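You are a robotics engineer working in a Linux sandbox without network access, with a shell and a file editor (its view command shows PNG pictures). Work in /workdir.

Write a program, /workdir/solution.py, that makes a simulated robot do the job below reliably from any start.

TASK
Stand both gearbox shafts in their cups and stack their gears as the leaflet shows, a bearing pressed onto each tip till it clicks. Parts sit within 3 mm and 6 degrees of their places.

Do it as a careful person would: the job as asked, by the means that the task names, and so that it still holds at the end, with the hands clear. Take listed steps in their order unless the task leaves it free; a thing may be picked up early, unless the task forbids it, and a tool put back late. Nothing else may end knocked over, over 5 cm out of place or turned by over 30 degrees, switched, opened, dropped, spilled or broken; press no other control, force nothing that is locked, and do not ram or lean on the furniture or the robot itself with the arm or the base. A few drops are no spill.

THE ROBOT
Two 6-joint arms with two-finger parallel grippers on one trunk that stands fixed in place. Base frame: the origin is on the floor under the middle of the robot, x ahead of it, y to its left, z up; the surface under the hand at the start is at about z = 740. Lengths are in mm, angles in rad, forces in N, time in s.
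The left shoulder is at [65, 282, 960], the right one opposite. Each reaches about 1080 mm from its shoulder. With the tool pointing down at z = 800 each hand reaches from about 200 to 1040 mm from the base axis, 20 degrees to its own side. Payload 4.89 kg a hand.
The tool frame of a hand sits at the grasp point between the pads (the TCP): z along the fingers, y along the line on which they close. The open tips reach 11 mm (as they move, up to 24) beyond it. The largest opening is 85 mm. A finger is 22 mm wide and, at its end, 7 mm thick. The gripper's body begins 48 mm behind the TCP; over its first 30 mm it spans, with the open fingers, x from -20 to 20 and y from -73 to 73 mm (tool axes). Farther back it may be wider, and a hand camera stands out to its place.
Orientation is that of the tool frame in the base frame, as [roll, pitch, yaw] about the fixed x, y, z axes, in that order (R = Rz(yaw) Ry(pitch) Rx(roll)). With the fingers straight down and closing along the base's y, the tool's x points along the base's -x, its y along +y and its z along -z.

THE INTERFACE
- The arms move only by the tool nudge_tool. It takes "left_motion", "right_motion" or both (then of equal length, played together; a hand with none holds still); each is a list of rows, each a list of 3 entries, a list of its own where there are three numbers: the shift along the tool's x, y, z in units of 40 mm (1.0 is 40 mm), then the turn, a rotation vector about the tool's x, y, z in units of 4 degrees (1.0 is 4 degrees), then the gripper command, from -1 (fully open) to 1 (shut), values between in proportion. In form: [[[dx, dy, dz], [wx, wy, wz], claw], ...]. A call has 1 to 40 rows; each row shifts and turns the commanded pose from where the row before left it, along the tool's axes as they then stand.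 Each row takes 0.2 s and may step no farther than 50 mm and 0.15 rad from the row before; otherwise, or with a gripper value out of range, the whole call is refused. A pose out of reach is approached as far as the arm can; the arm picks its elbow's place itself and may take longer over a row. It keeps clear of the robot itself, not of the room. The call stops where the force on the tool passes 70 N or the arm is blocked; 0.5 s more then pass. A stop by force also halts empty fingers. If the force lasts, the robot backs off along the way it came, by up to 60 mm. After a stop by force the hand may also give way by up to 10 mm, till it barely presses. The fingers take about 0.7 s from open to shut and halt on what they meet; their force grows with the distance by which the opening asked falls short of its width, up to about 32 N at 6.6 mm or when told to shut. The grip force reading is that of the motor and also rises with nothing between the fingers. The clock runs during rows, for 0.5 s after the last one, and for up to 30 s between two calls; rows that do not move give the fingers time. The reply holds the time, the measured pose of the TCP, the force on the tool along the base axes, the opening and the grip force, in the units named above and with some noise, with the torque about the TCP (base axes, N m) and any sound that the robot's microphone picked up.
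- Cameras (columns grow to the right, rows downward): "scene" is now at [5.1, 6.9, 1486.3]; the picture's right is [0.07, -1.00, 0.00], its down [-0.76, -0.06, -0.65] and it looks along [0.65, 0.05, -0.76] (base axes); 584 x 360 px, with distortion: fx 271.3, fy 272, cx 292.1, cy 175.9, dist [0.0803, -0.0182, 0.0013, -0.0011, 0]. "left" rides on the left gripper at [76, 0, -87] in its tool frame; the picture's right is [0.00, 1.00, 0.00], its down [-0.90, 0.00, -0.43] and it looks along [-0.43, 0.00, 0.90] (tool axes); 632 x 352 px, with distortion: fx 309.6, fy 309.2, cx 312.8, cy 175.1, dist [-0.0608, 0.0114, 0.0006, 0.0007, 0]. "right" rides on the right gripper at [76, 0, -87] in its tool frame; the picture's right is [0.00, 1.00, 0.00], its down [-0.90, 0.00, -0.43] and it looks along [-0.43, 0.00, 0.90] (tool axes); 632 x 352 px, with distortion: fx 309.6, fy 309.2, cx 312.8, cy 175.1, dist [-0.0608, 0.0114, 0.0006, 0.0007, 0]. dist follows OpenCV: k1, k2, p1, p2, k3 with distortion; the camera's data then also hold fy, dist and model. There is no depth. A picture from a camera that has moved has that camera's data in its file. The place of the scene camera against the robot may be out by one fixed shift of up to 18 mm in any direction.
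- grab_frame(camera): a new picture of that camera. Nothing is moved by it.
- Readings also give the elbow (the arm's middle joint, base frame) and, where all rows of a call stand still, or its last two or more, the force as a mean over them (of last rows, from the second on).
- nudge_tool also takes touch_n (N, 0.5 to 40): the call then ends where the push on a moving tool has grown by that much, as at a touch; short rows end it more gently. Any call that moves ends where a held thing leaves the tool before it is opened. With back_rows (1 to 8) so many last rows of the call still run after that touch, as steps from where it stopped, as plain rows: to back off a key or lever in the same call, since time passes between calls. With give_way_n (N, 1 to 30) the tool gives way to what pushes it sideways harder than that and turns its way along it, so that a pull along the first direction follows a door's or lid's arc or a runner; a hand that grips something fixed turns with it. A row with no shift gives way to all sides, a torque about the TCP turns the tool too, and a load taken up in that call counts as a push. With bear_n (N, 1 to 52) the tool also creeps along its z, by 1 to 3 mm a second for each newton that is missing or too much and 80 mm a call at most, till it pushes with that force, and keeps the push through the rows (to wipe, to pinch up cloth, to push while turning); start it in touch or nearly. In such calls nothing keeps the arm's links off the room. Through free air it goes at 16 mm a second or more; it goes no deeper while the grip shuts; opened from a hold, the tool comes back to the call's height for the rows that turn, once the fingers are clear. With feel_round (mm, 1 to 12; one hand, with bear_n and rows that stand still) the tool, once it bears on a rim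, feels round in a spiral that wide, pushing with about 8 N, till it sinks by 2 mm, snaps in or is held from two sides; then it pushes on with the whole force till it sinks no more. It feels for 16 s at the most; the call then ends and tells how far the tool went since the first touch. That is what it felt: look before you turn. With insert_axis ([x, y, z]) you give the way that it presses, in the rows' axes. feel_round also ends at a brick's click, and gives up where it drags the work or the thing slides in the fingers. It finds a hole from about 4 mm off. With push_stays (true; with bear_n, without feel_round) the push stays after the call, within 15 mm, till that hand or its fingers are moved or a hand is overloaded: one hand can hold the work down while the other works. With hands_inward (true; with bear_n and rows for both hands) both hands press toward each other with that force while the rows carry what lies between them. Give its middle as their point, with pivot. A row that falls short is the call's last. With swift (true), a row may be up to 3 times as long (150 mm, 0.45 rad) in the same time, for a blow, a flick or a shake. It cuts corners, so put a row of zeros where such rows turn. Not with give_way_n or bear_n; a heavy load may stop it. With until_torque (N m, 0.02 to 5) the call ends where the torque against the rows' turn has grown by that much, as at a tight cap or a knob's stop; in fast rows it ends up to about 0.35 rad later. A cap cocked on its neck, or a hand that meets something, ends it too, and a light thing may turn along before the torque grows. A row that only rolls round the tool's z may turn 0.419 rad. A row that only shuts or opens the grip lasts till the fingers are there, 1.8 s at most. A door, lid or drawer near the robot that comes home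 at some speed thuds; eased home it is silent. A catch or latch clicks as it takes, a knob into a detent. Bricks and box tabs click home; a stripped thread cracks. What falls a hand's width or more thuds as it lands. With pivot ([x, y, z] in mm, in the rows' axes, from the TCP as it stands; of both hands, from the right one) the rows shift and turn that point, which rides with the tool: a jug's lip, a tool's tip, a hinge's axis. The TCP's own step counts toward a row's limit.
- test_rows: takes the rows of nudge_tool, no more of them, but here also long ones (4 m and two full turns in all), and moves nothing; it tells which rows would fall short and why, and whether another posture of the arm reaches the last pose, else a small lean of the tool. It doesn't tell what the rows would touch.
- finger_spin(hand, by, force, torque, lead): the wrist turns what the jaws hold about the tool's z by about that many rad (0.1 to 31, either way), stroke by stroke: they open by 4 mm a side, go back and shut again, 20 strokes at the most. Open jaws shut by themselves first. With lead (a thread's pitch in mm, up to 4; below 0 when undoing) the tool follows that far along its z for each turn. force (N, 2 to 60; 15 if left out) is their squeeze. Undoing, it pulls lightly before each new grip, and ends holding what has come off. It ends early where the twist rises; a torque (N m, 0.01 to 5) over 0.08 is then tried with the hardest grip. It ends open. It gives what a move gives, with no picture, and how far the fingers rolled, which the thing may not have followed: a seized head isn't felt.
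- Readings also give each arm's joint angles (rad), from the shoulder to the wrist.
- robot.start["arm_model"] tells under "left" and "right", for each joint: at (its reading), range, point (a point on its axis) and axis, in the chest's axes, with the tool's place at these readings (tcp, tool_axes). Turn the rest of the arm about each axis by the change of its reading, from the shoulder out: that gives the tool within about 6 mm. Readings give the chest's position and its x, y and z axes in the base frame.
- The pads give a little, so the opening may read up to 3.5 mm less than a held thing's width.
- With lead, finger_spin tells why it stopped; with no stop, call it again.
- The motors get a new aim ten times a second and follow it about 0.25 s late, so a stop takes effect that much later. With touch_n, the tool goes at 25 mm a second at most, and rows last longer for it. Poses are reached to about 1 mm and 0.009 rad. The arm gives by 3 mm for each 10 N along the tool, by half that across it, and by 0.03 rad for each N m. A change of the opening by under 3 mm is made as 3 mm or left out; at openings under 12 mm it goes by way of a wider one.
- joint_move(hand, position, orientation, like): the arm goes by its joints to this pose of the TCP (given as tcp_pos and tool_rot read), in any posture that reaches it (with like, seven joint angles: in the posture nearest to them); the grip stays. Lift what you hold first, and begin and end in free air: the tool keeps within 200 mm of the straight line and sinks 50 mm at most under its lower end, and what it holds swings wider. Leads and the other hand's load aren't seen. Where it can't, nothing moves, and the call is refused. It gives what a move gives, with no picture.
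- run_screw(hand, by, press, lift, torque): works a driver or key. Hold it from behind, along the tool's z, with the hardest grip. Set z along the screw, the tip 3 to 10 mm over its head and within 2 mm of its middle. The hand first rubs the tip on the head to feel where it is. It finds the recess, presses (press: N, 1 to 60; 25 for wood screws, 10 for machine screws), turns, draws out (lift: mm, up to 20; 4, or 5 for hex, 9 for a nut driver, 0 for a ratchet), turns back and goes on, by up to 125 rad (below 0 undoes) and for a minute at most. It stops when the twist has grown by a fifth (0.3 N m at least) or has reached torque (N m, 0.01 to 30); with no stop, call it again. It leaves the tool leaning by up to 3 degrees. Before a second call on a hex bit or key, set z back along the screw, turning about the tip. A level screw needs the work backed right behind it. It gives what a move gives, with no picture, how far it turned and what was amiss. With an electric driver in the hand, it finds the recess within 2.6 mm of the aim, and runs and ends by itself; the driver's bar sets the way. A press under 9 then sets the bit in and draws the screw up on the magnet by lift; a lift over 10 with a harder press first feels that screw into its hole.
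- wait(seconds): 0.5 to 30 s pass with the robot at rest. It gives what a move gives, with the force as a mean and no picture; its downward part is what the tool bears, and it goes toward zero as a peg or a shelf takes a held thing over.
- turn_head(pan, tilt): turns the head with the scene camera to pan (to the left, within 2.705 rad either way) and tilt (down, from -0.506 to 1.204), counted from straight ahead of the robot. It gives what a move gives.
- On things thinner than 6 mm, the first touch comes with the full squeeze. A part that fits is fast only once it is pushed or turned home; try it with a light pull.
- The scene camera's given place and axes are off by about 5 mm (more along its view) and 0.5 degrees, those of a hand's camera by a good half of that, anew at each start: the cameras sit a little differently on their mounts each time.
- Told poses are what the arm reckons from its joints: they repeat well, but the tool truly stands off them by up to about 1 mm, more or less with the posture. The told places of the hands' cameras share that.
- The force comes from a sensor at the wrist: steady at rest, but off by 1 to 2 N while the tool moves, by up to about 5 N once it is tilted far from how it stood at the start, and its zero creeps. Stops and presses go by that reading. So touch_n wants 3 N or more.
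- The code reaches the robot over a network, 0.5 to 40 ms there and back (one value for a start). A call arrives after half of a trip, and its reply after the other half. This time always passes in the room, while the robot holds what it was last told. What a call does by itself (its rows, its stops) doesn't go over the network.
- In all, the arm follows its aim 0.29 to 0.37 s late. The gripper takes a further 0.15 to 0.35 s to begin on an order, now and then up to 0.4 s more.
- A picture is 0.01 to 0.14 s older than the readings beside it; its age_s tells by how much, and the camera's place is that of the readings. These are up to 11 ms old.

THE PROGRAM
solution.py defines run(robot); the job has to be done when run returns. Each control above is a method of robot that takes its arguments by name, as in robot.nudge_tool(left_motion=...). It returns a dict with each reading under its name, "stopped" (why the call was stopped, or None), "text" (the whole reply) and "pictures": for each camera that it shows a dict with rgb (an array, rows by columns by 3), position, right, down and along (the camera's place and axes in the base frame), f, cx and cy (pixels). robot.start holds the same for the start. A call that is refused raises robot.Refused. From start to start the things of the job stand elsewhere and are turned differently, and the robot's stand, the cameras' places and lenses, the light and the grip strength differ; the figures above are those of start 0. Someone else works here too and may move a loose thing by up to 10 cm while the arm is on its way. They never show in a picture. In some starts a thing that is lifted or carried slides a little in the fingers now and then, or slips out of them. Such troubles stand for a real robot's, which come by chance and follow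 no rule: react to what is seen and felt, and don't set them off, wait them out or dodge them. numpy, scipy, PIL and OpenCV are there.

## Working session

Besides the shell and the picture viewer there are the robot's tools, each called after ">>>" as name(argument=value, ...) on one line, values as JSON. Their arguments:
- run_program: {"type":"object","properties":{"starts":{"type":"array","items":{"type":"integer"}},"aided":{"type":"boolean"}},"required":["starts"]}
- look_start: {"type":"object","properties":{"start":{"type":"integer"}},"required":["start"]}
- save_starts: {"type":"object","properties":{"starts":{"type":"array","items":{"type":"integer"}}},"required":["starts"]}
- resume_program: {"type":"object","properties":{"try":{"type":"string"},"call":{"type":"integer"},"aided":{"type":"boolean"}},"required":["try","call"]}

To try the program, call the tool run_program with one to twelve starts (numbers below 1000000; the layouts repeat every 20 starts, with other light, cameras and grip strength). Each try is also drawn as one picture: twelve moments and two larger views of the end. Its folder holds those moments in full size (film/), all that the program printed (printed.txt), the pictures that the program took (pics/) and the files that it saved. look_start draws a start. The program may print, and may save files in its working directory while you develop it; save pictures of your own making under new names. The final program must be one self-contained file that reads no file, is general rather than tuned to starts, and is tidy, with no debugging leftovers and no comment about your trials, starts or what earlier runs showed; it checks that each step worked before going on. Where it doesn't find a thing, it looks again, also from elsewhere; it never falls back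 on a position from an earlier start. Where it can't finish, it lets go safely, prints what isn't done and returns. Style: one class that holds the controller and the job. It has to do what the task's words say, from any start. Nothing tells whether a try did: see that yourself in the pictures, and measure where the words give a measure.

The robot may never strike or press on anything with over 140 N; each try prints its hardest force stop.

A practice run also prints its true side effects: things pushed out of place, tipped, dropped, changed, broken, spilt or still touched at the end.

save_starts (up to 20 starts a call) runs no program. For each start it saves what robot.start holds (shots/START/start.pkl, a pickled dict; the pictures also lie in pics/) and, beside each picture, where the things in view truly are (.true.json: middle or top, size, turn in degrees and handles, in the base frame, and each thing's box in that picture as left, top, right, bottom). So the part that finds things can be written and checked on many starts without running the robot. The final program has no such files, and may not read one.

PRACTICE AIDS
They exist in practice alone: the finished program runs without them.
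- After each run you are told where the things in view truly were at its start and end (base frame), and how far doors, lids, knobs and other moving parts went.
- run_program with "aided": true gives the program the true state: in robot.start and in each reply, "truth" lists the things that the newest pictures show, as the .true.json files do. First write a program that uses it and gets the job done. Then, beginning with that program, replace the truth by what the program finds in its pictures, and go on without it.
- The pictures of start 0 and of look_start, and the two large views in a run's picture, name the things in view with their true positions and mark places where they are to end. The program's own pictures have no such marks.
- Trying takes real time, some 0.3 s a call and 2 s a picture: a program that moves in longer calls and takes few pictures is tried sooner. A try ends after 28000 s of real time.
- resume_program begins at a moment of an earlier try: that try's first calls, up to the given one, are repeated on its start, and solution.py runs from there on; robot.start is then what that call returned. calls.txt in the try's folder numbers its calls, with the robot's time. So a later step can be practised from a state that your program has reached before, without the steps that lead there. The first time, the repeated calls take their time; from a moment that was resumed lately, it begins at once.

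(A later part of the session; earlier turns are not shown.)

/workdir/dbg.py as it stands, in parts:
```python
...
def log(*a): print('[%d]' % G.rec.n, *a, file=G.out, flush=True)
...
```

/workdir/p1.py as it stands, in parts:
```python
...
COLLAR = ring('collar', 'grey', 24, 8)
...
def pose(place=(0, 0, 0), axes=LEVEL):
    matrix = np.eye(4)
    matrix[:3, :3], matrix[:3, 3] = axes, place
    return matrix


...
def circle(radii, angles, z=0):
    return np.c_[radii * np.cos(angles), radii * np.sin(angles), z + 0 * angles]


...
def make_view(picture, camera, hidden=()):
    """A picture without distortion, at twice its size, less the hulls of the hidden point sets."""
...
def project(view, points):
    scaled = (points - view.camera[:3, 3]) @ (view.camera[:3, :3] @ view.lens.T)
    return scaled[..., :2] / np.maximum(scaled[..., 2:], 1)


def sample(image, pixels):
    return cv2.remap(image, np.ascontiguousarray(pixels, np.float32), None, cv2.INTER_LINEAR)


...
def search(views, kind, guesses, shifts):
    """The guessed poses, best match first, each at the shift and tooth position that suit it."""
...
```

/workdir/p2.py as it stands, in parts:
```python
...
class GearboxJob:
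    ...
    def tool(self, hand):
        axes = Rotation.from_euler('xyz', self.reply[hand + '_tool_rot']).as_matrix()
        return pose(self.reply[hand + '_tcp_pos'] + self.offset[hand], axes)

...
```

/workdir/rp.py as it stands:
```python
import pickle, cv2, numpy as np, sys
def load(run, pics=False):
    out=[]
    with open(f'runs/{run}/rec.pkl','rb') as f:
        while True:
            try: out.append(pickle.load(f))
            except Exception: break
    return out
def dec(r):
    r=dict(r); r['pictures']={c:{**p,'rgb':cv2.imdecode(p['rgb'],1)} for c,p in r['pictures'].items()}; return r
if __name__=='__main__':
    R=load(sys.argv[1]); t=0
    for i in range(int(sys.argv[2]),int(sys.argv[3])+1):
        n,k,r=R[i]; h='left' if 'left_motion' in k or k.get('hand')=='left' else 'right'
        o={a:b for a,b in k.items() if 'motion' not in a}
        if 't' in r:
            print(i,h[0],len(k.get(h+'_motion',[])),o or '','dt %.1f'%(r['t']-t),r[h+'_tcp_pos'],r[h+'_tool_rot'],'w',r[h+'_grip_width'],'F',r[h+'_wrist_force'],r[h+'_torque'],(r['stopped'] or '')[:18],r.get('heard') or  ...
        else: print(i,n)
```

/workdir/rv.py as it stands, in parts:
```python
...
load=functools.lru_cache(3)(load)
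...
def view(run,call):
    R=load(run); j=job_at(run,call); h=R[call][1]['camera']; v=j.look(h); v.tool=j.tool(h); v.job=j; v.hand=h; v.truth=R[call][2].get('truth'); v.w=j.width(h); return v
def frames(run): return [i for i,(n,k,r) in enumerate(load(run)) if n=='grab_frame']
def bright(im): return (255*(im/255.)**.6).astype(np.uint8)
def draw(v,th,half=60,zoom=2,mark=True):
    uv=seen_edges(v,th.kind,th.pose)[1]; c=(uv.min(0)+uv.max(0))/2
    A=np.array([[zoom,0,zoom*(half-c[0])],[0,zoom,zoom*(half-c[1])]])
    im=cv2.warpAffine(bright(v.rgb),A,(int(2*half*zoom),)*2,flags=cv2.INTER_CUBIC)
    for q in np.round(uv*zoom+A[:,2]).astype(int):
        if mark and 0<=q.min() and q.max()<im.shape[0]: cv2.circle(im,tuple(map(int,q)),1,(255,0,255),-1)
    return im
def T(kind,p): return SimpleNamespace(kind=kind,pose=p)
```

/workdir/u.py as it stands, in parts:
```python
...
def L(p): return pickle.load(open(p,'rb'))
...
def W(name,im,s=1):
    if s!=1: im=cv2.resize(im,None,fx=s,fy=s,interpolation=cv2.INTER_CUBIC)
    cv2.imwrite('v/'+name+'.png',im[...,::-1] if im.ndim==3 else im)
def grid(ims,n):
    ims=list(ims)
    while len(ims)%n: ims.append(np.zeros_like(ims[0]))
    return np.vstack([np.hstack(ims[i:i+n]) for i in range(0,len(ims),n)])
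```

>>> run_program(starts=[0,2,3,4,6,8,10,11,12,13,16,18], aided=true)

```text
start 0: the program ran to its end; ended at 1287 s after 665 calls; force stops 0; side effects: none; picture: runs/018_start0/film.png
truly, at the start (base frame, mm): pinion shaft middle [764.0, 112.0, 762.0], turned 160.0 degrees; flanged shaft middle [766.0, -52.0, 763.0], turned 147.0 degrees; thrust washer middle [545.0, 170.0, 764.0], turned -90.0 degrees; drilled gear middle [586.0, 180.0, 755.0], turned -34.0 degrees; thrust washer middle [545.0, 230.0, 764.0], turned -90.0 degrees; necked gear middle [620.0, 270.0, 759.0], turned -90.0 degrees; shaft collar middle [477.0, 453.0, 744.0], turned 173.0 degrees; small gear middle [620.0, 345.0, 755.0], turned -90.0 degrees; thrust washer middle [545.0, 290.0, 764.0], turned -90.0 degrees; gear bush middle [496.0, -240.0, 751.0], turned -105.0 degrees; large drilled gear middle [620.0, -140.0, 755.0], turned -90.0 degrees; thrust washer middle [545.0, -110.0, 764.0], turned -90.0 degrees; necked gear middle [620.0, -225.0, 759.0], turned -90.0 degrees; shaft collar middle [584.0, -374.0, 744.0], turned -95.0 degrees; plain gear middle [681.0, -299.0, 755.0], turned 124.0 degrees; large plain gear middle [763.0, -226.0, 755.0], turned -104.0 degrees
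truly, at the end (base frame, mm): pinion shaft middle [635.0, 85.0, 822.0], turned 178.0 degrees; flanged shaft middle [635.0, -25.0, 822.0], turned 1.0 degrees; drilled gear middle [635.0, 85.0, 814.0], turned -36.0 degrees; necked gear middle [635.0, 85.0, 832.0], turned -60.0 degrees; shaft collar middle [635.0, 85.0, 846.0], turned 175.0 degrees; small gear middle [635.0, 85.0, 856.0], turned -65.0 degrees; thrust washer middle [635.0, 85.0, 863.0], turned -90.0 degrees; large drilled gear middle [634.0, -25.0, 802.0], turned -90.0 degrees; thrust washer middle [635.0, -25.0, 863.0], turned -90.0 degrees; necked gear middle [635.0, -25.0, 820.0], turned -61.0 degrees; plain gear middle [635.0, -25.0, 844.0], turned 179.0 degrees; large plain gear middle [635.0, -25.0, 856.0], turned -117.0 degrees; shaft bearing middle [635.0, 85.0, 870.0], turned 96.0 degrees; shaft bearing middle [635.0, -25.0, 870.0], turned -113.0 degrees; yellow cloth middle [604.0, -628.0, 760.0], its own corners [[671.0, -530.0, 741.0], [599.0, -591.0, 741.0], [466.0, -629.0, 741.0], [706.0, -703.0, 741.0]], 32% lying open
Both shafts are built and both bearings have clicked.
cpu 148

start 2: the simulator could not run this start; take another

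start 3: the program did not end by itself; ended at 139 s after 85 calls; force stops 0; side effects: none; picture: runs/018_start3/film.png
truly, at the start (base frame, mm): pinion shaft middle [864.0, 162.0, 762.0], turned 160.0 degrees; flanged shaft middle [866.0, -2.0, 763.0], turned 147.0 degrees; thrust washer middle [645.0, 220.0, 764.0], turned -90.0 degrees; drilled gear middle [720.0, 240.0, 755.0], turned -90.0 degrees; thrust washer middle [645.0, 280.0, 764.0], turned -90.0 degrees; necked gear middle [720.0, 320.0, 759.0], turned -90.0 degrees; shaft collar middle [674.0, 440.0, 753.0], turned -101.0 degrees; small gear middle [720.0, 395.0, 755.0], turned -90.0 degrees; thrust washer middle [645.0, 340.0, 764.0], turned -90.0 degrees; gear bush middle [614.0, -125.0, 755.0], turned -129.0 degrees; large drilled gear middle [720.0, -90.0, 755.0], turned -90.0 degrees; thrust washer middle [645.0, -60.0, 764.0], turned -90.0 degrees; necked gear middle [750.0, -166.0, 759.0], turned -117.0 degrees; shaft collar middle [499.0, -170.0, 744.0], turned -19.0 degrees; plain gear middle [720.0, -250.0, 755.0], turned -90.0 degrees; large plain gear middle [836.0, -152.0, 755.0], turned 70.0 degrees
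truly, at the end (base frame, mm): pinion shaft middle [864.0, 162.0, 762.0], turned 160.0 degrees; flanged shaft middle [866.0, -2.0, 763.0], turned 148.0 degrees; thrust washer middle [645.0, 220.0, 764.0], turned -90.0 degrees; drilled gear middle [720.0, 240.0, 755.0], turned -90.0 degrees; thrust washer middle [645.0, 280.0, 764.0], turned -90.0 degrees; necked gear middle [720.0, 320.0, 759.0], turned -90.0 degrees; shaft collar middle [674.0, 440.0, 753.0], turned -100.0 degrees; small gear middle [720.0, 395.0, 755.0], turned -90.0 degrees; thrust washer middle [645.0, 340.0, 764.0], turned -90.0 degrees; gear bush middle [614.0, -125.0, 755.0], turned -128.0 degrees; large drilled gear middle [720.0, -90.0, 755.0], turned -90.0 degrees; thrust washer middle [645.0, -60.0, 764.0], turned -90.0 degrees; necked gear middle [750.0, -166.0, 759.0], turned -117.0 degrees; shaft collar middle [499.0, -170.0, 744.0], turned -19.0 degrees; plain gear middle [720.0, -250.0, 755.0], turned -90.0 degrees; large plain gear middle [836.0, -152.0, 755.0], turned 70.0 degrees

start 4: the program did not end by itself; ended at 135 s after 85 calls; force stops 0; side effects: none; picture: runs/018_start4/film.png
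truly, at the start (base frame, mm): pinion shaft middle [764.0, 62.0, 762.0], turned 160.0 degrees; flanged shaft middle [766.0, -102.0, 763.0], turned 147.0 degrees; thrust washer middle [545.0, 120.0, 764.0], turned -90.0 degrees; drilled gear middle [597.0, 133.0, 755.0], turned 162.0 degrees; thrust washer middle [545.0, 180.0, 764.0], turned -90.0 degrees; necked gear middle [620.0, 220.0, 759.0], turned -90.0 degrees; shaft collar middle [451.0, 133.0, 744.0], turned -58.0 degrees; small gear middle [620.0, 295.0, 755.0], turned -90.0 degrees; thrust washer middle [545.0, 240.0, 764.0], turned -90.0 degrees; gear bush middle [519.0, -163.0, 755.0], turned 162.0 degrees; large drilled gear middle [620.0, -190.0, 755.0], turned -90.0 degrees; thrust washer middle [545.0, -160.0, 764.0], turned -90.0 degrees; necked gear middle [701.0, -172.0, 759.0], turned -98.0 degrees; shaft collar middle [535.0, 16.0, 753.0], turned 45.0 degrees; plain gear middle [624.0, -369.0, 755.0], turned 176.0 degrees; large plain gear middle [783.0, -212.0, 755.0], turned 62.0 degrees
truly, at the end (base frame, mm): pinion shaft middle [764.0, 62.0, 762.0], turned 160.0 degrees; flanged shaft middle [766.0, -102.0, 763.0], turned 148.0 degrees; thrust washer middle [545.0, 120.0, 764.0], turned -90.0 degrees; drilled gear middle [597.0, 133.0, 755.0], turned 162.0 degrees; thrust washer middle [545.0, 180.0, 764.0], turned -90.0 degrees; necked gear middle [620.0, 220.0, 759.0], turned -90.0 degrees; shaft collar middle [451.0, 133.0, 744.0], turned -58.0 degrees; small gear middle [620.0, 295.0, 755.0], turned -90.0 degrees; thrust washer middle [545.0, 240.0, 764.0], turned -90.0 degrees; gear bush middle [519.0, -163.0, 755.0], turned 162.0 degrees; large drilled gear middle [620.0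, -190.0, 755.0], turned -90.0 degrees; thrust washer middle [545.0, -160.0, 764.0], turned -90.0 degrees; necked gear middle [701.0, -172.0, 759.0], turned -98.0 degrees; shaft collar middle [535.0, 16.0, 753.0], turned 45.0 degrees; plain gear middle [624.0, -369.0, 755.0], turned 176.0 degrees; large plain gear middle [783.0, -212.0, 755.0], turned 62.0 degrees

start 6: the simulator could not run this start; take another

start 8: the simulator could not run this start; take another

start 10: the program ran to its end; ended at 1303 s after 656 calls; force stops 0; side effects: none; picture: runs/018_start10/film.png
truly, at the start (base frame, mm): pinion shaft middle [814.0, 112.0, 762.0], turned 160.0 degrees; flanged shaft middle [816.0, -52.0, 763.0], turned 147.0 degrees; thrust washer middle [595.0, 170.0, 764.0], turned -90.0 degrees; drilled gear middle [680.0, 169.0, 755.0], turned -96.0 degrees; thrust washer middle [595.0, 230.0, 764.0], turned -90.0 degrees; necked gear middle [670.0, 270.0, 759.0], turned -90.0 degrees; shaft collar middle [584.0, 320.0, 753.0], turned 28.0 degrees; small gear middle [685.0, 326.0, 755.0], turned 88.0 degrees; thrust washer middle [595.0, 290.0, 764.0], turned -90.0 degrees; gear bush middle [591.0, -242.0, 755.0], turned 95.0 degrees; large drilled gear middle [689.0, -122.0, 755.0], turned -73.0 degrees; thrust washer middle [595.0, -110.0, 764.0], turned -90.0 degrees; necked gear middle [670.0, -225.0, 759.0], turned -90.0 degrees; shaft collar middle [550.0, -16.0, 750.0], turned 172.0 degrees; plain gear middle [781.0, -292.0, 755.0], turned 35.0 degrees; large plain gear middle [800.0, -219.0, 755.0], turned -3.0 degrees
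truly, at the end (base frame, mm): pinion shaft middle [685.0, 85.0, 822.0], turned -180.0 degrees; flanged shaft middle [685.0, -25.0, 822.0], turned 0.0 degrees; thrust washer middle [685.0, 85.0, 863.0], turned -90.0 degrees; drilled gear middle [685.0, 85.0, 814.0], turned -55.0 degrees; necked gear middle [685.0, 85.0, 832.0], turned -63.0 degrees; shaft collar middle [685.0, 85.0, 846.0], turned 57.0 degrees; small gear middle [685.0, 85.0, 856.0], turned 120.0 degrees; large drilled gear middle [685.0, -25.0, 802.0], turned -41.0 degrees; thrust washer middle [685.0, -25.0, 863.0], turned -90.0 degrees; necked gear middle [685.0, -25.0, 820.0], turned -117.0 degrees; plain gear middle [685.0, -25.0, 844.0], turned 62.0 degrees; large plain gear middle [685.0, -25.0, 856.0], turned -2.0 degrees; shaft bearing middle [685.0, 85.0, 870.0], turned 151.0 degrees; shaft bearing middle [685.0, -25.0, 870.0], turned -96.0 degrees; yellow cloth middle [654.0, -628.0, 760.0], its own corners [[721.0, -530.0, 741.0], [649.0, -591.0, 741.0], [516.0, -629.0, 741.0], [756.0, -703.0, 741.0]], 32% lying open
Both shafts are built and both bearings have clicked.
cpu 145

start 11: the program ran to its end; ended at 1418 s after 716 calls; force stops 0; side effects: none; picture: runs/018_start11/film.png
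truly, at the start (base frame, mm): pinion shaft middle [814.0, 12.0, 762.0], turned 160.0 degrees; flanged shaft middle [816.0, -152.0, 763.0], turned 147.0 degrees; thrust washer middle [595.0, 70.0, 764.0], turned -90.0 degrees; drilled gear middle [643.0, 76.0, 755.0], turned -2.0 degrees; thrust washer middle [595.0, 130.0, 764.0], turned -90.0 degrees; necked gear middle [701.0, 195.0, 759.0], turned -178.0 degrees; shaft collar middle [510.0, 62.0, 744.0], turned 112.0 degrees; small gear middle [668.0, 290.0, 755.0], turned -174.0 degrees; thrust washer middle [595.0, 190.0, 764.0], turned -90.0 degrees; gear bush middle [545.0, -405.0, 750.0], turned 105.0 degrees; large drilled gear middle [670.0, -240.0, 755.0], turned -90.0 degrees; thrust washer middle [595.0, -210.0, 764.0], turned -90.0 degrees; necked gear middle [830.0, -389.0, 759.0], turned -152.0 degrees; shaft collar middle [486.0, -159.0, 744.0], turned 40.0 degrees; plain gear middle [670.0, -400.0, 755.0], turned -90.0 degrees; large plain gear middle [701.0, -317.0, 755.0], turned -66.0 degrees
truly, at the end (base frame, mm): pinion shaft middle [685.0, -15.0, 822.0], turned 180.0 degrees; flanged shaft middle [685.0, -125.0, 822.0], turned 7.0 degrees; drilled gear middle [685.0, -15.0, 814.0], turned -2.0 degrees; thrust washer middle [685.0, -15.0, 863.0], turned -90.0 degrees; necked gear middle [685.0, -15.0, 832.0], turned 179.0 degrees; shaft collar middle [685.0, -15.0, 846.0], turned 111.0 degrees; small gear middle [685.0, -15.0, 856.0], turned -60.0 degrees; large drilled gear middle [685.0, -125.0, 802.0], turned -90.0 degrees; thrust washer middle [685.0, -125.0, 863.0], turned -89.0 degrees; necked gear middle [685.0, -125.0, 820.0], turned -175.0 degrees; shaft collar middle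 [685.0, -125.0, 834.0], turned 45.0 degrees; plain gear middle [685.0, -125.0, 844.0], turned -51.0 degrees; large plain gear middle [685.0, -125.0, 856.0], turned -117.0 degrees; shaft bearing middle [685.0, -15.0, 870.0], turned 158.0 degrees; shaft bearing middle [685.0, -125.0, 870.0], turned 51.0 degrees; yellow cloth middle [654.0, -728.0, 760.0], its own corners [[721.0, -630.0, 741.0], [649.0, -691.0, 741.0], [516.0, -729.0, 741.0], [756.0, -803.0, 741.0]], 32% lying open
Both shafts are built and both bearings have clicked.
cpu 121

start 12: the program did not end by itself; ended at 133 s after 85 calls; force stops 0; side effects: none; picture: runs/018_start12/film.png
truly, at the start (base frame, mm): pinion shaft middle [714.0, -38.0, 762.0], turned 160.0 degrees; flanged shaft middle [716.0, -202.0, 763.0], turned 147.0 degrees; thrust washer middle [495.0, 20.0, 764.0], turned -90.0 degrees; drilled gear middle [467.0, -13.0, 755.0], turned 86.0 degrees; thrust washer middle [495.0, 80.0, 764.0], turned -90.0 degrees; necked gear middle [581.0, 57.0, 759.0], turned 79.0 degrees; shaft collar middle [384.0, 171.0, 744.0], turned -4.0 degrees; small gear middle [570.0, 195.0, 755.0], turned -90.0 degrees; thrust washer middle [495.0, 140.0, 764.0], turned -90.0 degrees; gear bush middle [558.0, -339.0, 755.0], turned 34.0 degrees; large drilled gear middle [638.0, -275.0, 755.0], turned -91.0 degrees; thrust washer middle [495.0, -260.0, 764.0], turned -90.0 degrees; necked gear middle [625.0, -386.0, 759.0], turned 169.0 degrees; shaft collar middle [448.0, -417.0, 750.0], turned -51.0 degrees; plain gear middle [570.0, -450.0, 755.0], turned -90.0 degrees; large plain gear middle [721.0, -426.0, 755.0], turned 61.0 degrees
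truly, at the end (base frame, mm): pinion shaft middle [714.0, -38.0, 762.0], turned 160.0 degrees; flanged shaft middle [716.0, -202.0, 763.0], turned 148.0 degrees; thrust washer middle [495.0, 20.0, 764.0], turned -90.0 degrees; drilled gear middle [467.0, -13.0, 755.0], turned 86.0 degrees; thrust washer middle [495.0, 80.0, 764.0], turned -90.0 degrees; necked gear middle [581.0, 57.0, 759.0], turned 79.0 degrees; shaft collar middle [384.0, 171.0, 744.0], turned -4.0 degrees; small gear middle [570.0, 195.0, 755.0], turned -90.0 degrees; thrust washer middle [495.0, 140.0, 764.0], turned -90.0 degrees; gear bush middle [558.0, -339.0, 755.0], turned 34.0 degrees; large drilled gear middle [638.0, -275.0, 755.0], turned -91.0 degrees; thrust washer middle [495.0, -260.0, 764.0], turned -90.0 degrees; necked gear middle [625.0, -386.0, 759.0], turned 169.0 degrees; shaft collar middle [448.0, -417.0, 750.0], turned -51.0 degrees; plain gear middle [570.0, -450.0, 755.0], turned -90.0 degrees; large plain gear middle [721.0, -426.0, 755.0], turned 61.0 degrees

start 13: the simulator could not run this start; take another

start 16: the program ran to its end; ended at 1115 s after 535 calls; force stops 0; side effects: none; picture: runs/018_start16/film.png
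truly, at the start (base frame, mm): pinion shaft middle [764.0, -38.0, 762.0], turned 160.0 degrees; flanged shaft middle [766.0, -202.0, 763.0], turned 147.0 degrees; thrust washer middle [545.0, 20.0, 764.0], turned -90.0 degrees; drilled gear middle [620.0, 40.0, 755.0], turned -90.0 degrees; thrust washer middle [545.0, 80.0, 764.0], turned -90.0 degrees; necked gear middle [620.0, 120.0, 759.0], turned -90.0 degrees; shaft collar middle [501.0, 73.0, 751.0], turned 13.0 degrees; small gear middle [620.0, 195.0, 755.0], turned -90.0 degrees; thrust washer middle [545.0, 140.0, 764.0], turned -90.0 degrees; gear bush middle [519.0, -210.0, 755.0], turned -50.0 degrees; large drilled gear middle [623.0, -369.0, 755.0], turned 39.0 degrees; thrust washer middle [545.0, -260.0, 764.0], turned -90.0 degrees; necked gear middle [784.0, -419.0, 759.0], turned -48.0 degrees; shaft collar middle [534.0, -346.0, 753.0], turned 12.0 degrees; plain gear middle [701.0, -271.0, 755.0], turned -25.0 degrees; large plain gear middle [705.0, -350.0, 755.0], turned -90.0 degrees
truly, at the end (base frame, mm): pinion shaft middle [635.0, -65.0, 822.0], turned 176.0 degrees; flanged shaft middle [635.0, -175.0, 822.0], turned -2.0 degrees; thrust washer middle [635.0, -65.0, 863.0], turned -90.0 degrees; drilled gear middle [635.0, -65.0, 814.0], turned -92.0 degrees; necked gear middle [635.0, -65.0, 832.0], turned -122.0 degrees; shaft collar middle [501.0, 73.0, 750.0], turned 12.0 degrees; small gear middle [635.0, -65.0, 856.0], turned -65.0 degrees; large drilled gear middle [635.0, -175.0, 802.0], turned 35.0 degrees; thrust washer middle [545.0, -260.0, 764.0], turned -90.0 degrees; necked gear middle [635.0, -175.0, 820.0], turned -64.0 degrees; plain gear middle [701.0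, -271.0, 755.0], turned -24.0 degrees; large plain gear middle [705.0, -350.0, 755.0], turned -90.0 degrees; shaft bearing middle [674.0, 166.0, 754.0], turned -6.0 degrees; shaft bearing middle [712.0, -463.0, 754.0], turned 120.0 degrees; yellow cloth middle [604.0, -778.0, 760.0], its own corners [[671.0, -680.0, 741.0], [599.0, -741.0, 741.0], [466.0, -779.0, 741.0], [706.0, -853.0, 741.0]], 32% lying open
Stopped: the collar could not be put in place.
Not done: collar, plain gear, large plain gear, thrust washer, bearing, bearing.
cpu 197

start 18: the simulator could not run this start; take another
```

```bash
cd /workdir; ls runs | grep 018; for s in 3 4 12; do cat runs/018_start$s/printed.txt; tail -n 2 runs/018_start$s/log.txt | cut -c1-150; stat -c %y runs/018_start$s/log.txt; done; for s in 2 6 8 13 18; do ls runs/018_start$s; tail -n 2 runs/018_start$s/log.txt | cut -c1-150; stat -c %y runs/018_start$s/log.txt;  done; dmesg 2>/dev/null | tail -5; cat /sys/fs/cgroup/memory.events /sys/fs/cgroup/memory.max 2>/dev/null; free -m
```

```text
018_start0
018_start10
018_start11
018_start12
018_start13
018_start16
018_start18
018_start2
018_start3
018_start4
018_start6
018_start8
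[59] calibrate right -> [735.2  79.8 793.1] [array([ 78.7,  -1.7, -91.6]), array([ 78. ,  -1.9, -91.2])] 8s
[85] survey (-225,-65,95) (120,360) -> ..  11s
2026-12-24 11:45:07.769646653 +0000
[59] calibrate right -> [635.2 -20.  793.1] [array([ 75.6,  -3.1, -88.5]), array([ 76.9,   2.9, -89.7])] 8s
[85] survey (-225,-65,95) (120,360) -> ..  
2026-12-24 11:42:19.773640513 +0000
[59] calibrate right -> [ 584.8 -120.2  792.8] [array([ 76.7,   1.8, -85.8]), array([ 79.4,   0. , -91.5])] 8s
[85] survey (-225,-65,95) (120,360) -> ..  
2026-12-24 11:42:13.289640276 +0000
log.txt
pics
printed.txt
rec.pkl
solution.py
[59] calibrate right -> [634.8 -20.  792.9] [array([ 74.7,   1.7, -82.2]), array([ 77.3,   2.5, -93.6])] 7s
[85] survey (-225,-65,95) (120,360) -> ..  11s
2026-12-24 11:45:04.909646549 +0000
log.txt
pics
printed.txt
rec.pkl
solution.py
[59] calibrate right -> [ 584.7 -119.6  792.6] [array([ 75.9,   1.4, -81.4]), array([ 77.9,  -1.2, -89.3])] 8s
[85] survey (-225,-65,95) (120,360) -> ..  
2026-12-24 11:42:23.877640663 +0000
log.txt
pics
printed.txt
rec.pkl
solution.py
[59] calibrate right -> [635.3  29.8 792.8] [array([ 75.5,  -1.4, -90.1]), array([ 74.9,   1.9, -82.9])] 8s
[85] survey (-225,-65,95) (120,360) -> ..  
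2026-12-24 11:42:26.425703630 +0000
log.txt
pics
printed.txt
rec.pkl
solution.py
[59] calibrate right -> [585.   80.1 793.2] [array([ 70.6,  -1.1, -78.6]), array([ 75.4,  -0.7, -90.5])] 8s
[85] survey (-225,-65,95) (120,360) -> ..  10s
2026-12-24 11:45:13.665646869 +0000
log.txt
pics
printed.txt
rec.pkl
solution.py
[59] calibrate right -> [ 684.8 -119.3  793.6] [array([ 77. ,   1.7, -84.6]), array([ 77.6,   1. , -87.4])] 8s
[85] survey (-225,-65,95) (120,360) -> ..  9s
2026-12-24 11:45:13.661646869 +0000
               total        used        free      shared  buff/cache   available
Mem:            3984         386        3369          13         452        3598
Swap:              0           0           0
```

```bash
cd /workdir && cat > an.py <<'E'
import sys,re,glob
# prints only the install blocks that were not plain
for d in sys.argv[1:]:
    txt=open(d+'/log.txt').read(); blocks=re.split(r'(?=\[\d+\] =====)',txt)
    print('#####',d,open(d+'/printed.txt').read().strip().replace('\n',' ')[:150])
    for b in blocks[1:]:
        odd=b.count('] inspect_')!=1 or 'jog' in b or 'put_back' in b or 'False' in b or re.search(r'enter .*-> (None|\((?!0,0))',b) or re.search(r'! (?!snap)',b)
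        if odd:
            ls=[l for l in b.splitlines() if not l.startswith('      <')]
            print(ls[0],'|',' '.join(re.sub(r'\[\d+\]\s+','',l).split(' ')[0]+('!' if 'False' in l or '-> (None' in l or 'last_look  -> None' in l else '') for l in ls[1:] if not re.search(r'feel left|touch|follow_|plan_grasp',l)))
E
python an.py runs/018_start{0,10,11,16}; grep -h -A60 "===== 13" runs/018_start16/log.txt | grep -v "^      <" | cut -c1-200 | head -24
```

```text
##### runs/018_start0 Both shafts are built and both bearings have clicked. cpu 148
[223] ===== 5 blue necked gear t 517.2 | inspect_ring last_look! pick! inspect_ring! notice inspect_ring last_look pick enter mesh_keys excess
[421] ===== 12 steel necked gear t 872.7 | inspect_ring last_look pick enter mesh_keys excess jog excess
[467] ===== 13 collar t 949.6 | inspect_ring pick! inspect_ring pick! inspect_ring last_look pick enter pass_shoulder excess
[622] ===== 18 bearing t 1215.6 | inspect_ring last_look pick enter pass_shoulder excess ! press_bearing
##### runs/018_start10 Both shafts are built and both bearings have clicked. cpu 145
[179] ===== 3 drilled gear t 435.0 | inspect_ring last_look ! pick! put_back notice inspect_ring last_look pick enter pass_shoulder excess
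[297] ===== 7 small gear t 656.6 | inspect_ring last_look pick enter mesh_keys excess jog excess
[468] ===== 13 collar t 969.9 | inspect_ring last_look pick ! put_back notice inspect_ring last_look pick enter pass_shoulder excess
[611] ===== 18 bearing t 1224.5 | inspect_ring last_look! pick! inspect_ring! notice inspect_ring last_look pick enter pass_shoulder excess ! press_bearing
##### runs/018_start11 Both shafts are built and both bearings have clicked. cpu 121
[119] ===== 1 flanged shaft t 319.4 | inspect_shaft last_look pick enter put_back notice inspect_shaft last_look pick enter excess
[571] ===== 15 large plain gear t 1163.6 | inspect_ring last_look pick ! put_back excess notice inspect_ring last_look pick enter mesh_keys excess
[640] ===== 17 bearing t 1284.9 | inspect_ring last_look pick ! put_back notice inspect_ring last_look pick enter pass_shoulder excess ! press_bearing
##### runs/018_start16 Stopped: the collar could not be put in place. Not done: collar, plain gear, large plain gear, thrust washer, bearing, bearing. cpu 197
[222] ===== 5 blue necked gear t 521.6 | inspect_ring last_look pick enter mesh_keys excess jog excess
[445] ===== 13 collar t 935.5 | inspect_ring! notice ! ! inspect_ring! notice inspect_ring! notice ! ! inspect_ring! notice ! ! inspect_ring ! ! pick! ! ! inspect_ring ! ! pick! ! ! inspect_ring ! ! pick! ! ! inspect_ring ! ! pick! ! ! inspect_ring! notice inspect_ring ! ! pick! inspect_ring! notice inspect_ring! notice ! ! inspect_ring! notice ! ! inspect_ring ! ! pick! ! ! inspect_ring! notice ! ! inspect_ring ! ! pick!
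[445] ===== 13 collar t 935.5
[450] inspect_ring <collar [ 879.2 -308.6  744.3] lean[0. 0.] s0.35> -> (None,(v,v))  
[450] notice (v,v) -> None missing []
[451]     ! None  REACH [950.1, -250.1, 910.2]
[453]     ! None  REACH [950.6, -250.1, 910.2]
[454] inspect_ring <collar [ 968.9 -205.1  734.8] lean[ 9.1 38. ] s0.22> -> (None,(v,v))  
[454] notice (v,v) -> None missing []
[459] inspect_ring <collar [ 885.  -263.   769.1] lean[ -0.2 -52.1] s0.47> -> (None,(v,v))  
[459] notice (v,v) -> None missing []
[460]     ! None  REACH [954.5, -275.8, 910.4]
[462]     ! None  REACH [955.5, -276.6, 911.0]
[463] inspect_ring <collar [ 993.5 -277.3  739.1] lean[-10.5  20.5] s0.19> -> (None,(v,v))  
[463] notice (v,v) -> None missing []
[464]     ! None  REACH [956.6, -274.4, 910.3]
[466]     ! None  REACH [956.6, -274.3, 910.2]
[467] inspect_ring <collar [ 997.  -210.7  764.5] lean[17.7 23.5] s0.24> -> (<collar [ 999.2 -211.8  766.5] lean[12.4 25.6] s0.32>,(v,v))  
[467] plan_grasp  -> <yaw -29 lean[12.4 25.6] open 33 room 33.0 cost 0.7 z 783.8>  
[468]     ! None  REACH [956.4, -274.0, 908.6]
[470]     ! None stopped in row 3 (right hand): the held thing left the tool; the comma REACH [955.2, -274.7, 915.5]
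[470] pick  -> False  
[471]     ! None  REACH [956.4, -271.7, 916.1]
[473]     ! None  REACH [956.4, -271.5, 916.1]
[474] inspect_ring <collar [ 999.2 -211.8  766.5] lean[12.4 25.6] s0.32> -> (<collar [1007.5 -211.4  746.2] lean[-2.  42.6] s0.36>,(v,v))  
[474] plan_grasp  -> <yaw 0 lean[-1.9 12.6] open 33 room 3.2 cost 15.7 z 768.4>  
```

```bash
cd /workdir && sed -n 7,27p runs/018_start16/log.txt | grep -E "collar|notice|s$" | cut -c1-150; cat > t.py <<'E'
from rv import *
r='018_start16'; print(frames(r)[:32])
ims=[bright(view(r,c).rgb[::2,::2]) for c in (450,454,467)]
v=view(r,75); ims.append(bright(v.rgb[::2,::2])); print(v.tool[:3,3])
W('a',grid(ims,2))
E
python t.py; sed -n '/===== 13/,/===== 14/p' runs/018_start0/log.txt | cut -c1-200;  sed -n '/===== 1 /,/===== 2/p' runs/018_start11/log.txt | grep -v "^      <" | cut -c1-200
```

```text
[85] notice .. -> None missing []
      <collar [ 535.  -346.1  752.8] lean[0. 0.] s0.64 err[ 1.  -0.1 -0.2]>
      <collar [ 879.2 -308.6  744.3] lean[0. 0.] s0.35>
      <large plain gear [ 706.  -350.3  754.6] lean[0. 0.] s0.29 err[ 1.  -0.3 -0.4]> 47s
[3, 5, 7, 10, 14, 17, 20, 24, 27, 35, 38, 42, 45, 48, 52, 55, 62, 64, 66, 68, 70, 72, 75, 77, 79, 81, 83, 85, 87, 89, 103, 109]
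[409.8  -0.7 918. ]
[467] ===== 13 collar t 949.6
[472] inspect_ring <collar [ 584.2 -375.   743.8] lean[0. 0.] s0.30 err[ 0.2 -1.  -0.2]> -> (<collar [ 584.  -374.   745.1] lean[0. 0.] s0.51 err[-0.   0.   1.1]>,(v,v))  
[472] plan_grasp  -> <yaw -59 lean[ 0. -0.] open 33 room 3.5 cost 2.2 z 765.8>  
[478] pick  -> False  
[483] inspect_ring <collar [ 584.  -374.   745.1] lean[0. 0.] s0.51 err[-0.   0.   1.1]> -> (<collar [ 583.8 -374.1  745.4] lean[0. 0.] s0.49 err[-0.2 -0.1  1.4]>,(v,v))  
[483] plan_grasp  -> <yaw 59 lean[ 0. -0.] open 33 room 3.6 cost 2.2 z 766.2>  
[489] pick  -> False  
[494] inspect_ring <collar [ 583.8 -374.1  745.4] lean[0. 0.] s0.49 err[-0.2 -0.1  1.4]> -> (<collar [ 583.9 -374.3  745.7] lean[0. 0.] s0.48 err[-0.1 -0.3  1.7]>,(v,v))  
[494] plan_grasp  -> <yaw -90 lean[ 0. -0.] open 33 room 4.9 cost 2.5 z 766.4>  
[498] last_look  -> <collar [ 584.2 -372.6  745.7] lean[0. 0.] s0.30 err[0.2 1.4 1.7]>  
[500] pick  -> True <collar [ 584.  -372.5  761.3] lean[-0.  -0.2] s0.00 err[0.  1.5 1.3]> in hand [ 1.4  0.  20.7] 
[503] follow_load v -> None <collar [634.4 -25.1 898.5] lean[0.3 0.2] s0.00 err[-0.6 -0.1  1.5]> in hand [ 1.  -0.  20.7] 
[503] follow_stand v -> True [634.7  29.3 793. ] 
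[505]       feel left 1.8 h 41.6 F [-0.8, -0.4, 0.7] [0.01, 0.11, -0.02] <collar [634.3 -24.7 838.6] lean[0.2 0.2] s0.00 err[-0.7  0.3  1.6]> in hand [ 1.  -0.  20.7]
[505] enter 1 88 40.0 6 -> (0,0)  
[505] pass_shoulder 1 40.0 (0,0) -> None  
[511] touch right [634.8 -25.7 893. ] 63.0 19.5 0.1 -> 837.9  
[511] excess right collar 1 -> -0.1  
[511] ===== 14 plain gear t 1028.4
[119] ===== 1 flanged shaft t 319.4
[129] touch right [ 815.9 -125.2  786.6] 22 0 -89.4 -> 778.7  
[134] touch right [ 815.6 -204.1  774.9] 22 0 -89.4 -> 769.3  
[134] inspect_shaft <flanged shaft [ 816.9 -151.5  760.7] lean[92.  1.] s0.47 err[ 0.9  0.5 -2.3]/92> -> (<flanged shaft [ 815.8 -152.8  763.5] lean[90.3 -0.3] s0.64 err[-0.2 -0.8  0.5]/92>,(v,v))  
[134] plan_grasp  -> <yaw -90 lean[47.  -0.2] open 36 room 7.3 cost 0.0 z 776.9>  
[139] last_look  -> <flanged shaft [ 816.2 -153.   763.5] lean[90.3  0.4] s0.55 err[ 0.2 -1.   0.5]/92>  
[141] pick  -> True <flanged shaft [ 816.6 -152.8  780.1] lean[90.7 -0.8] s0.00 err[-0.4 -0.8  0.1]/93> in hand [ 0.2  0.  20. ] 
[145] follow_load v -> None <flanged shaft [ 685.  -126.   860.5] lean[0.1 0.2] s0.00 err[-3.  -1.   1.5]/5> in hand [ 1.2  0.  21. ] 
[145] follow_stand v -> True [684.3 -70.5 792.7] 
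[148]       feel left 30.6 h 1.6 F [0.5, 2.0, 1.4] [-0.22, -0.1, -0.18] <flanged shaft [ 684.4 -125.6  853.3] lean[ 0.1 -0. ] s0.00 err[-2.6 -0.6  2.3]/5> in hand [ 1.2  0.  21. ]
[152]       feel left 30.6 h 1.6 F [0.5, 1.1, 0.8] [-0.12, -0.12, -0.1] <flanged shaft [ 685.9 -125.5  853.3] lean[ 0.1 -0. ] s0.00 err[-2.1 -0.5  1.3]/4> in hand [ 1.2  0.  21. ]
[156]       feel left 30.4 h 1.4 F [0.4, 1.4, 1.2] [-0.14, -0.14, -0.1] <flanged shaft [ 683.3 -125.6  853.1] lean[ 0.1 -0. ] s0.00 err[-2.7 -0.6  2.1]/4> in hand [ 1.2  0.  21. ]
[160]       feel left 30.4 h 1.4 F [1.1, 1.7, 1.2] [-0.13, -0.04, -0.16] <flanged shaft [ 685.2 -124.2  853.1] lean[ 0.1 -0. ] s0.00 err[-1.8 -0.2  1.1]/4> in hand [ 1.2  0.  21. ]
[164]       feel left 30.6 h 1.6 F [0.5, 1.2, 1.1] [-0.11, -0.13, -0.09] <flanged shaft [ 684.2 -126.2  853.3] lean[ 0.1 -0. ] s0.00 err[-2.8 -0.2  2.3]/4> in hand [ 1.2  0.  21. ]
[168]       feel left 30.8 h 1.8 F [0.4, 1.6, 0.6] [-0.15, -0.14, -0.13] <flanged shaft [ 687.2 -125.5  853.5] lean[ 0.1 -0. ] s0.00 err[-1.8 -0.5  1.5]/4> in hand [ 1.2  0.  21. ]
[172]       feel left 29.5 h 0.4 F [0.2, 1.3, -1.6] [-0.12, 0.03, -0.13] <flanged shaft [ 681.7 -125.4  852.1] lean[0.1 0.2] s0.00 err[-2.3 -0.4  2.1]/4> in hand [ 1.2  0.  21. ]
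[176]       feel left 30.9 h 1.8 F [-0.4, 1.6, 0.3] [-0.2, -0.04, -0.15] <flanged shaft [ 688.6 -125.8  853.5] lean[0.1 0.1] s0.00 err[-2.4 -0.8  1.5]/4> in hand [ 1.2  0.  21. ]
[180]       feel left 28.0 h -1.1 F [-0.3, 1.6, -1.5] [-0.18, -0.01, -0.15] <flanged shaft [ 680.1 -125.7  850.6] lean[0.1 0.2] s0.00 err[-2.9 -0.7  1.6]/3> in hand [ 1.2  0.  21. ]
[181] enter 1 0 -29 10 -> None  
[187]       feel left 2.5 h -25.3 F [0.1, 0.1, 1.0] [0.21, 0.01, 0.16] <flanged shaft [ 815.5 -151.2  766.2] lean[91.2 -0.1] s0.00 err[-0.5 -2.2  1.2]/90> in hand [ 1.2  0.  21. ]
[189] put_back  -> None  
[194] notice (v,v) -> None missing []
[202] touch right [ 815.2 -122.6  786.6] 22 0 -89.6 -> 778.7  
[207] touch right [ 815.2 -201.5  774.8] 22 0 -89.6 -> 769.2  
[207] inspect_shaft <flanged shaft [ 815.5 -149.7  760.7] lean[92.   0.6] s0.56 err[ 0.5 -0.7 -2.3]/92> -> (<flanged shaft [ 815.2 -150.2  763.5] lean[90.4  0.1] s0.69 err[ 0.2 -1.2  0.5]/92>,(v,v))  
[207] plan_grasp  -> <yaw -89 lean[47.  0.] open 36 room 7.2 cost 0.0 z 776.9>  
[212] last_look  -> <flanged shaft [ 815.1 -150.   763.5] lean[90.4  0.6] s0.55 err[ 0.1 -1.   0.5]/92>  
[214] pick  -> True <flanged shaft [ 815.  -149.8  779.3] lean[90.2  0.4] s0.00 err[ 0.  -0.8  0.3]/92> in hand [ 0.3  0.  21.1] 
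[218] follow_load v -> None <flanged shaft [ 684.2 -126.2  861.1] lean[-0.1 -0.1] s0.00 err[-0.8 -0.2  0.1]/2> in hand [ 0.8 -0.  21.5] 
[218] follow_stand v -> True [684.7 -70.3 792.7] 
[222]       feel left 2.1 h -26.9 F [-1.7, 1.5, -3.9] [-0.13, 0.04, -0.11] <flanged shaft [ 684.8 -125.5  824.8] lean[-0.2  0.1] s0.00 err[-1.2 -0.5 -0.2]/1> in hand [ 0.8 -0.  21.5]
[222] enter 1 0 -29 10 -> (0,0)  
[228] touch right [ 684.6 -125.3  892.7] 20 0 -0.1 -> 880.0  
[228] excess right flanged shaft 1 -> -0.7  
[228] ===== 2 thrust washer t 518.6
```

View /workdir/v/a.png

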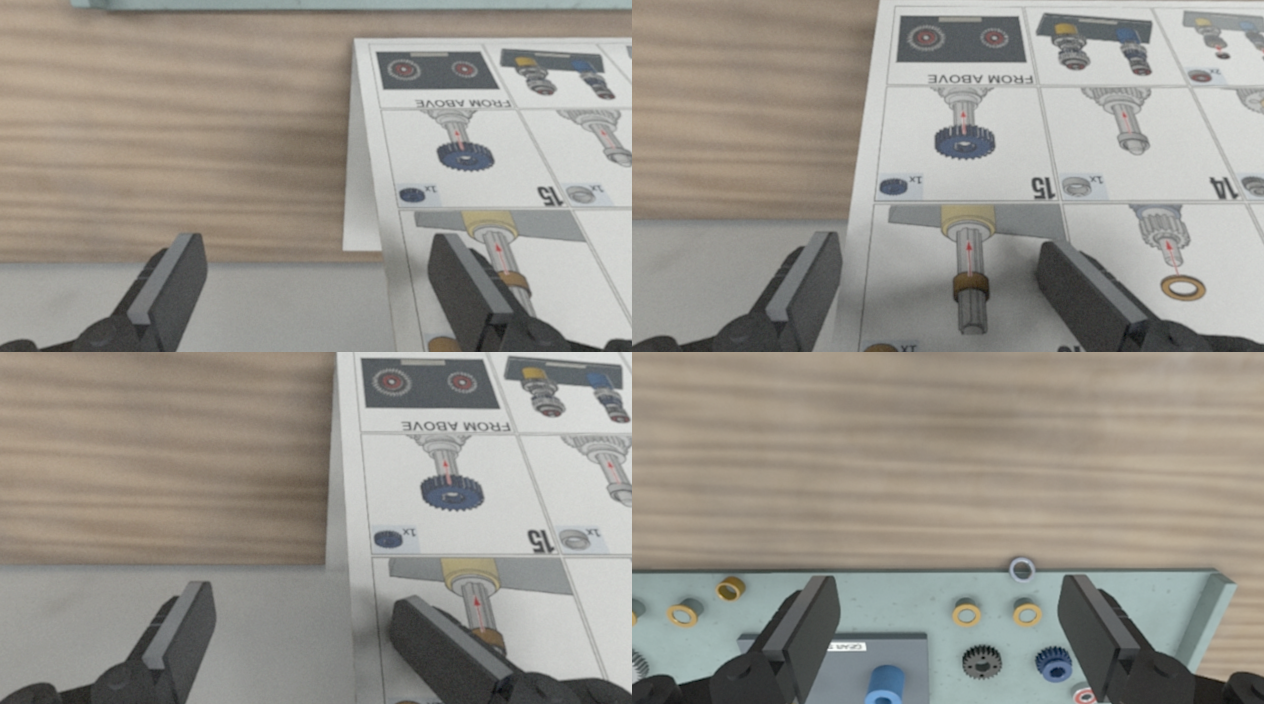

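```bash
cd /workdir && cat > slips.py <<'E'
from rp import *
for run in sys.argv[1:]:
    run=run.split('/')[-1]; R=load(run)
    for i,(n,k,r) in enumerate(R):
        if 'left the tool' in (r.get('stopped') or ''):
            h='left' if 'left_motion' in k else 'right'
            g=max(j for j in range(i) if len(R[j][1].get(h+'_motion',[]))==1); p=[x for _,_,x in R[:i] if 't' in x][-1]
            print(run,i,'grip at',R[g][2][h+'_tcp_pos'],'w',R[g][2][h+'_grip_width'],'dt %.1f'%(r['t']-R[g][2]['t']),'from',p[h+'_tcp_pos'],'to',r[h+'_tcp_pos'],'w',r[h+'_grip_width'],r.get('heard'))
E
python slips.py runs/018_start{0,10,11,16}; grep -h -A5 "held thing" runs/018_start1[01]/log.txt | grep -v "^      <" | cut -c1-130 | grep -v "held thing"| grep -E "excess|touch"; cat > t.py <<'E'
from rv import *
r='018_start0'
v=view(r,472); ims=[draw(v,T(COLLAR,pose((584,-374,740))),150,4/3,m) for m in (0,)]
v=view(r,498); ims+=[draw(v,T(COLLAR,pose((584,-374,740))),200,1,m) for m in (0,1)]
W('a',grid(ims,3))
def onz(v,uv,z):
    d=v.camera[:3,:3]@inv(v.lens)@[2*uv[0],2*uv[1],1]; return v.camera[:3,3]+d*(z-v.camera[2,3])/d[2]
v=view('018_start16',450); o=np.array([635,-120,793]); print(onz(v,(355,39),740)-o,onz(v,(631,38),740)-o,onz(v,(343,250),740)-o,onz(v,(75,8),740)-o,onz(v,(100,262),740)-o)
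for s in range(20):
    p=L(f'shots/{s}/start.pkl')['pictures']['scene']
    if s==0: print(p['position'])
E
python t.py; python rp.py 018_start0 473 479 | cut -c1-170
```

```text
018_start10 190 grip at [679.8, 168.9, 773.3] w 43.3 dt 1.7 from [679.8, 168.9, 773.3] to [679.7, 169.0, 787.5] w 26.9 None
018_start10 480 grip at [540.3, -15.9, 770.8] w 23.9 dt 4.2 from [541.3, -16.0, 786.2] to [540.6, -16.4, 918.9] w 0.0 None
018_start11 584 grip at [702.4, -316.5, 771.4] w 51.5 dt 6.3 from [702.1, -316.6, 919.1] to [686.9, -133.3, 917.1] w 9.8 thud
018_start11 654 grip at [847.2, 173.8, 774.2] w 32.0 dt 6.0 from [846.9, 173.8, 918.6] to [765.8, 80.0, 918.6] w 0.0 thud
018_start16 470 grip at [956.3, -273.8, 908.5] w 36.0 dt 1.6 from [956.3, -273.8, 908.5] to [955.2, -274.7, 915.5] w 35.6 None
[586] touch right [ 684.5 -125.8  892.7] 39.0 19.5 0.1 -> None  
[586] excess right large plain gear 1 -> -8.0  
[ 199.97 -208.2   -53.  ] [200.06  -5.71 -53.  ] [ 394.08 -209.52  -53.  ] [ 179.25 -406.18  -53.  ] [ 407.94 -457.28  -53.  ]
[   5.1    6.9 1486.3]
473 r 10  dt 959.5 [584.3, -373.9, 919.9] [-3.14, 0.007, 2.098] w 32.8 F [0.5, -0.3, -0.1] [0.05, 0.09, -0.03]  
474 r 6  dt 2.0 [584.0, -373.6, 797.5] [3.141, -0.003, 2.089] w 32.8 F [0.1, -0.3, 0.7] [0.04, 0.05, -0.01]  
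475 r 12 {'touch_n': 4} dt 1.5 [584.6, -373.8, 792.7] [3.141, -0.003, 2.089] w 32.8 F [0.6, -0.7, 0.7] [0.11, 0.07, -0.01] stopped in row 4 ( 
476 r 10 {'touch_n': 4} dt 1.2 [584.5, -373.7, 792.7] [3.14, -0.003, 2.089] w 32.8 F [0.5, -0.5, 0.5] [0.1, 0.04, -0.01] stopped in row 3 ( 
477 r 1  dt 1.0 [584.4, -373.7, 792.7] [3.141, -0.003, 2.089] w 32.8 F [0.3, -0.2, 0.1] [0.06, 0.08, -0.01]  
478 r 4  dt 1.6 [583.8, -373.7, 822.6] [3.141, -0.003, 2.089] w 32.8 F [0.1, -0.3, 0.0] [0.06, 0.03, -0.02]  
479 r 5  dt 1.8 [584.1, -373.7, 920.3] [3.141, -0.003, 2.089] w 32.8 F [0.5, -0.2, -0.3] [0.06, 0.09, -0.03]  
```

View /workdir/v/a.png

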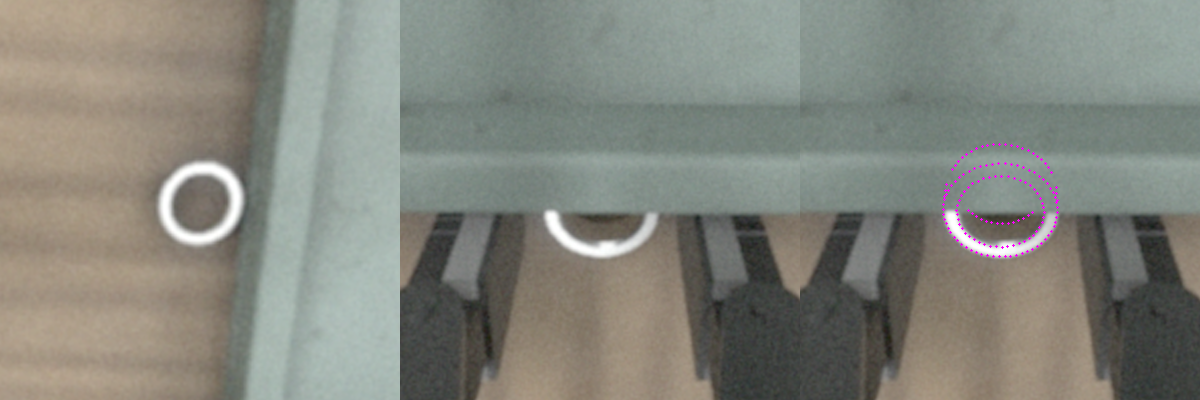

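```bash
cd /workdir && cat > t.py <<'E'
from rv import *
import resource
def prof(v,pts): return sample(v.rgb.astype(np.float32),project(v,pts)).mean(2).mean(0)
for r in ('018_start0','018_start10'):
  for c in (64,70,77,83)+((472,498) if r.endswith('t0') else ()):
    v=view(r,c); o=v.job.board[:3,3]; sg=np.sign(v.tool[1,3]-o[1])
    if abs(v.tool[1,3]-o[1])<300: continue
    ys=np.arange(360,400,.25); xs=v.camera[0,3]+np.arange(15,40,2)
    p=prof(v,np.stack(np.broadcast_arrays(xs[:,None],o[1]+sg*ys,o[2]-23.5),-1)); g=np.gradient(cv2.GaussianBlur(p[None],(0,0),1.5)[0])
    print(r,c,v.camera[:3,3]-o,[(ys[i],round(float(g[i]),1)) for i in range(1,len(g)-1) if abs(g[i])>=max(abs(g[i-1]),abs(g[i+1]),1.0)])
m0=resource.getrusage(0).ru_maxrss
vs=[view('018_start0',c) for c in frames('018_start0')[16:28]]
print(m0/1e3,resource.getrusage(0).ru_maxrss/1e3)
p=dec(load('018_start0')[0][2])['pictures']['scene']; v=make_view(p,pose(p['position'],np.c_[p['right'],p['down'],p['along']])); o=np.array([635,30,793])
im=v.rgb.copy()
for q in project(v,o+np.array([(200,209,-53),(200,-209,-53),(297,209,230),(297,-209,230)])): cv2.circle(im,tuple(q.astype(int).tolist()),3,(255,0,255),-1)
W('a',im[0:330,350:850])
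E
python t.py | sed 's/np.float64//g'
```

```text
018_start0 70 [-142.96 -357.34  212.41] [((369.75), -1.2), ((373.0), -1.1), ((378.75), 4.6), ((389.75), -6.3)]
018_start0 83 [-143.24  359.42  213.87] [((367.25), -1.0), ((369.0), -1.1), ((373.25), -1.3), ((374.75), -1.1), ((378.25), 7.0), ((389.5), -7.4)]
018_start0 472 [-104.44 -451.36  198.43] [((374.25), -1.1), ((379.5), 3.4), ((390.0), -6.8), ((396.25), -1.2)]
018_start0 498 [ -48.73 -326.     59.35] [((364.75), -1.3), ((367.75), -4.0), ((376.75), 4.4), ((379.25), -1.6), ((388.0), -6.4), ((391.5), 1.6)]
018_start10 70 [-138.61 -360.77  211.14] [((368.5), -1.2), ((373.25), -1.2), ((378.0), 6.0), ((389.25), -6.9)]
018_start10 83 [-145.07  362.66  217.98] [((373.0), -1.2), ((376.5), -1.1), ((378.25), 5.8), ((389.25), -8.1)]
341.176 556.76
```

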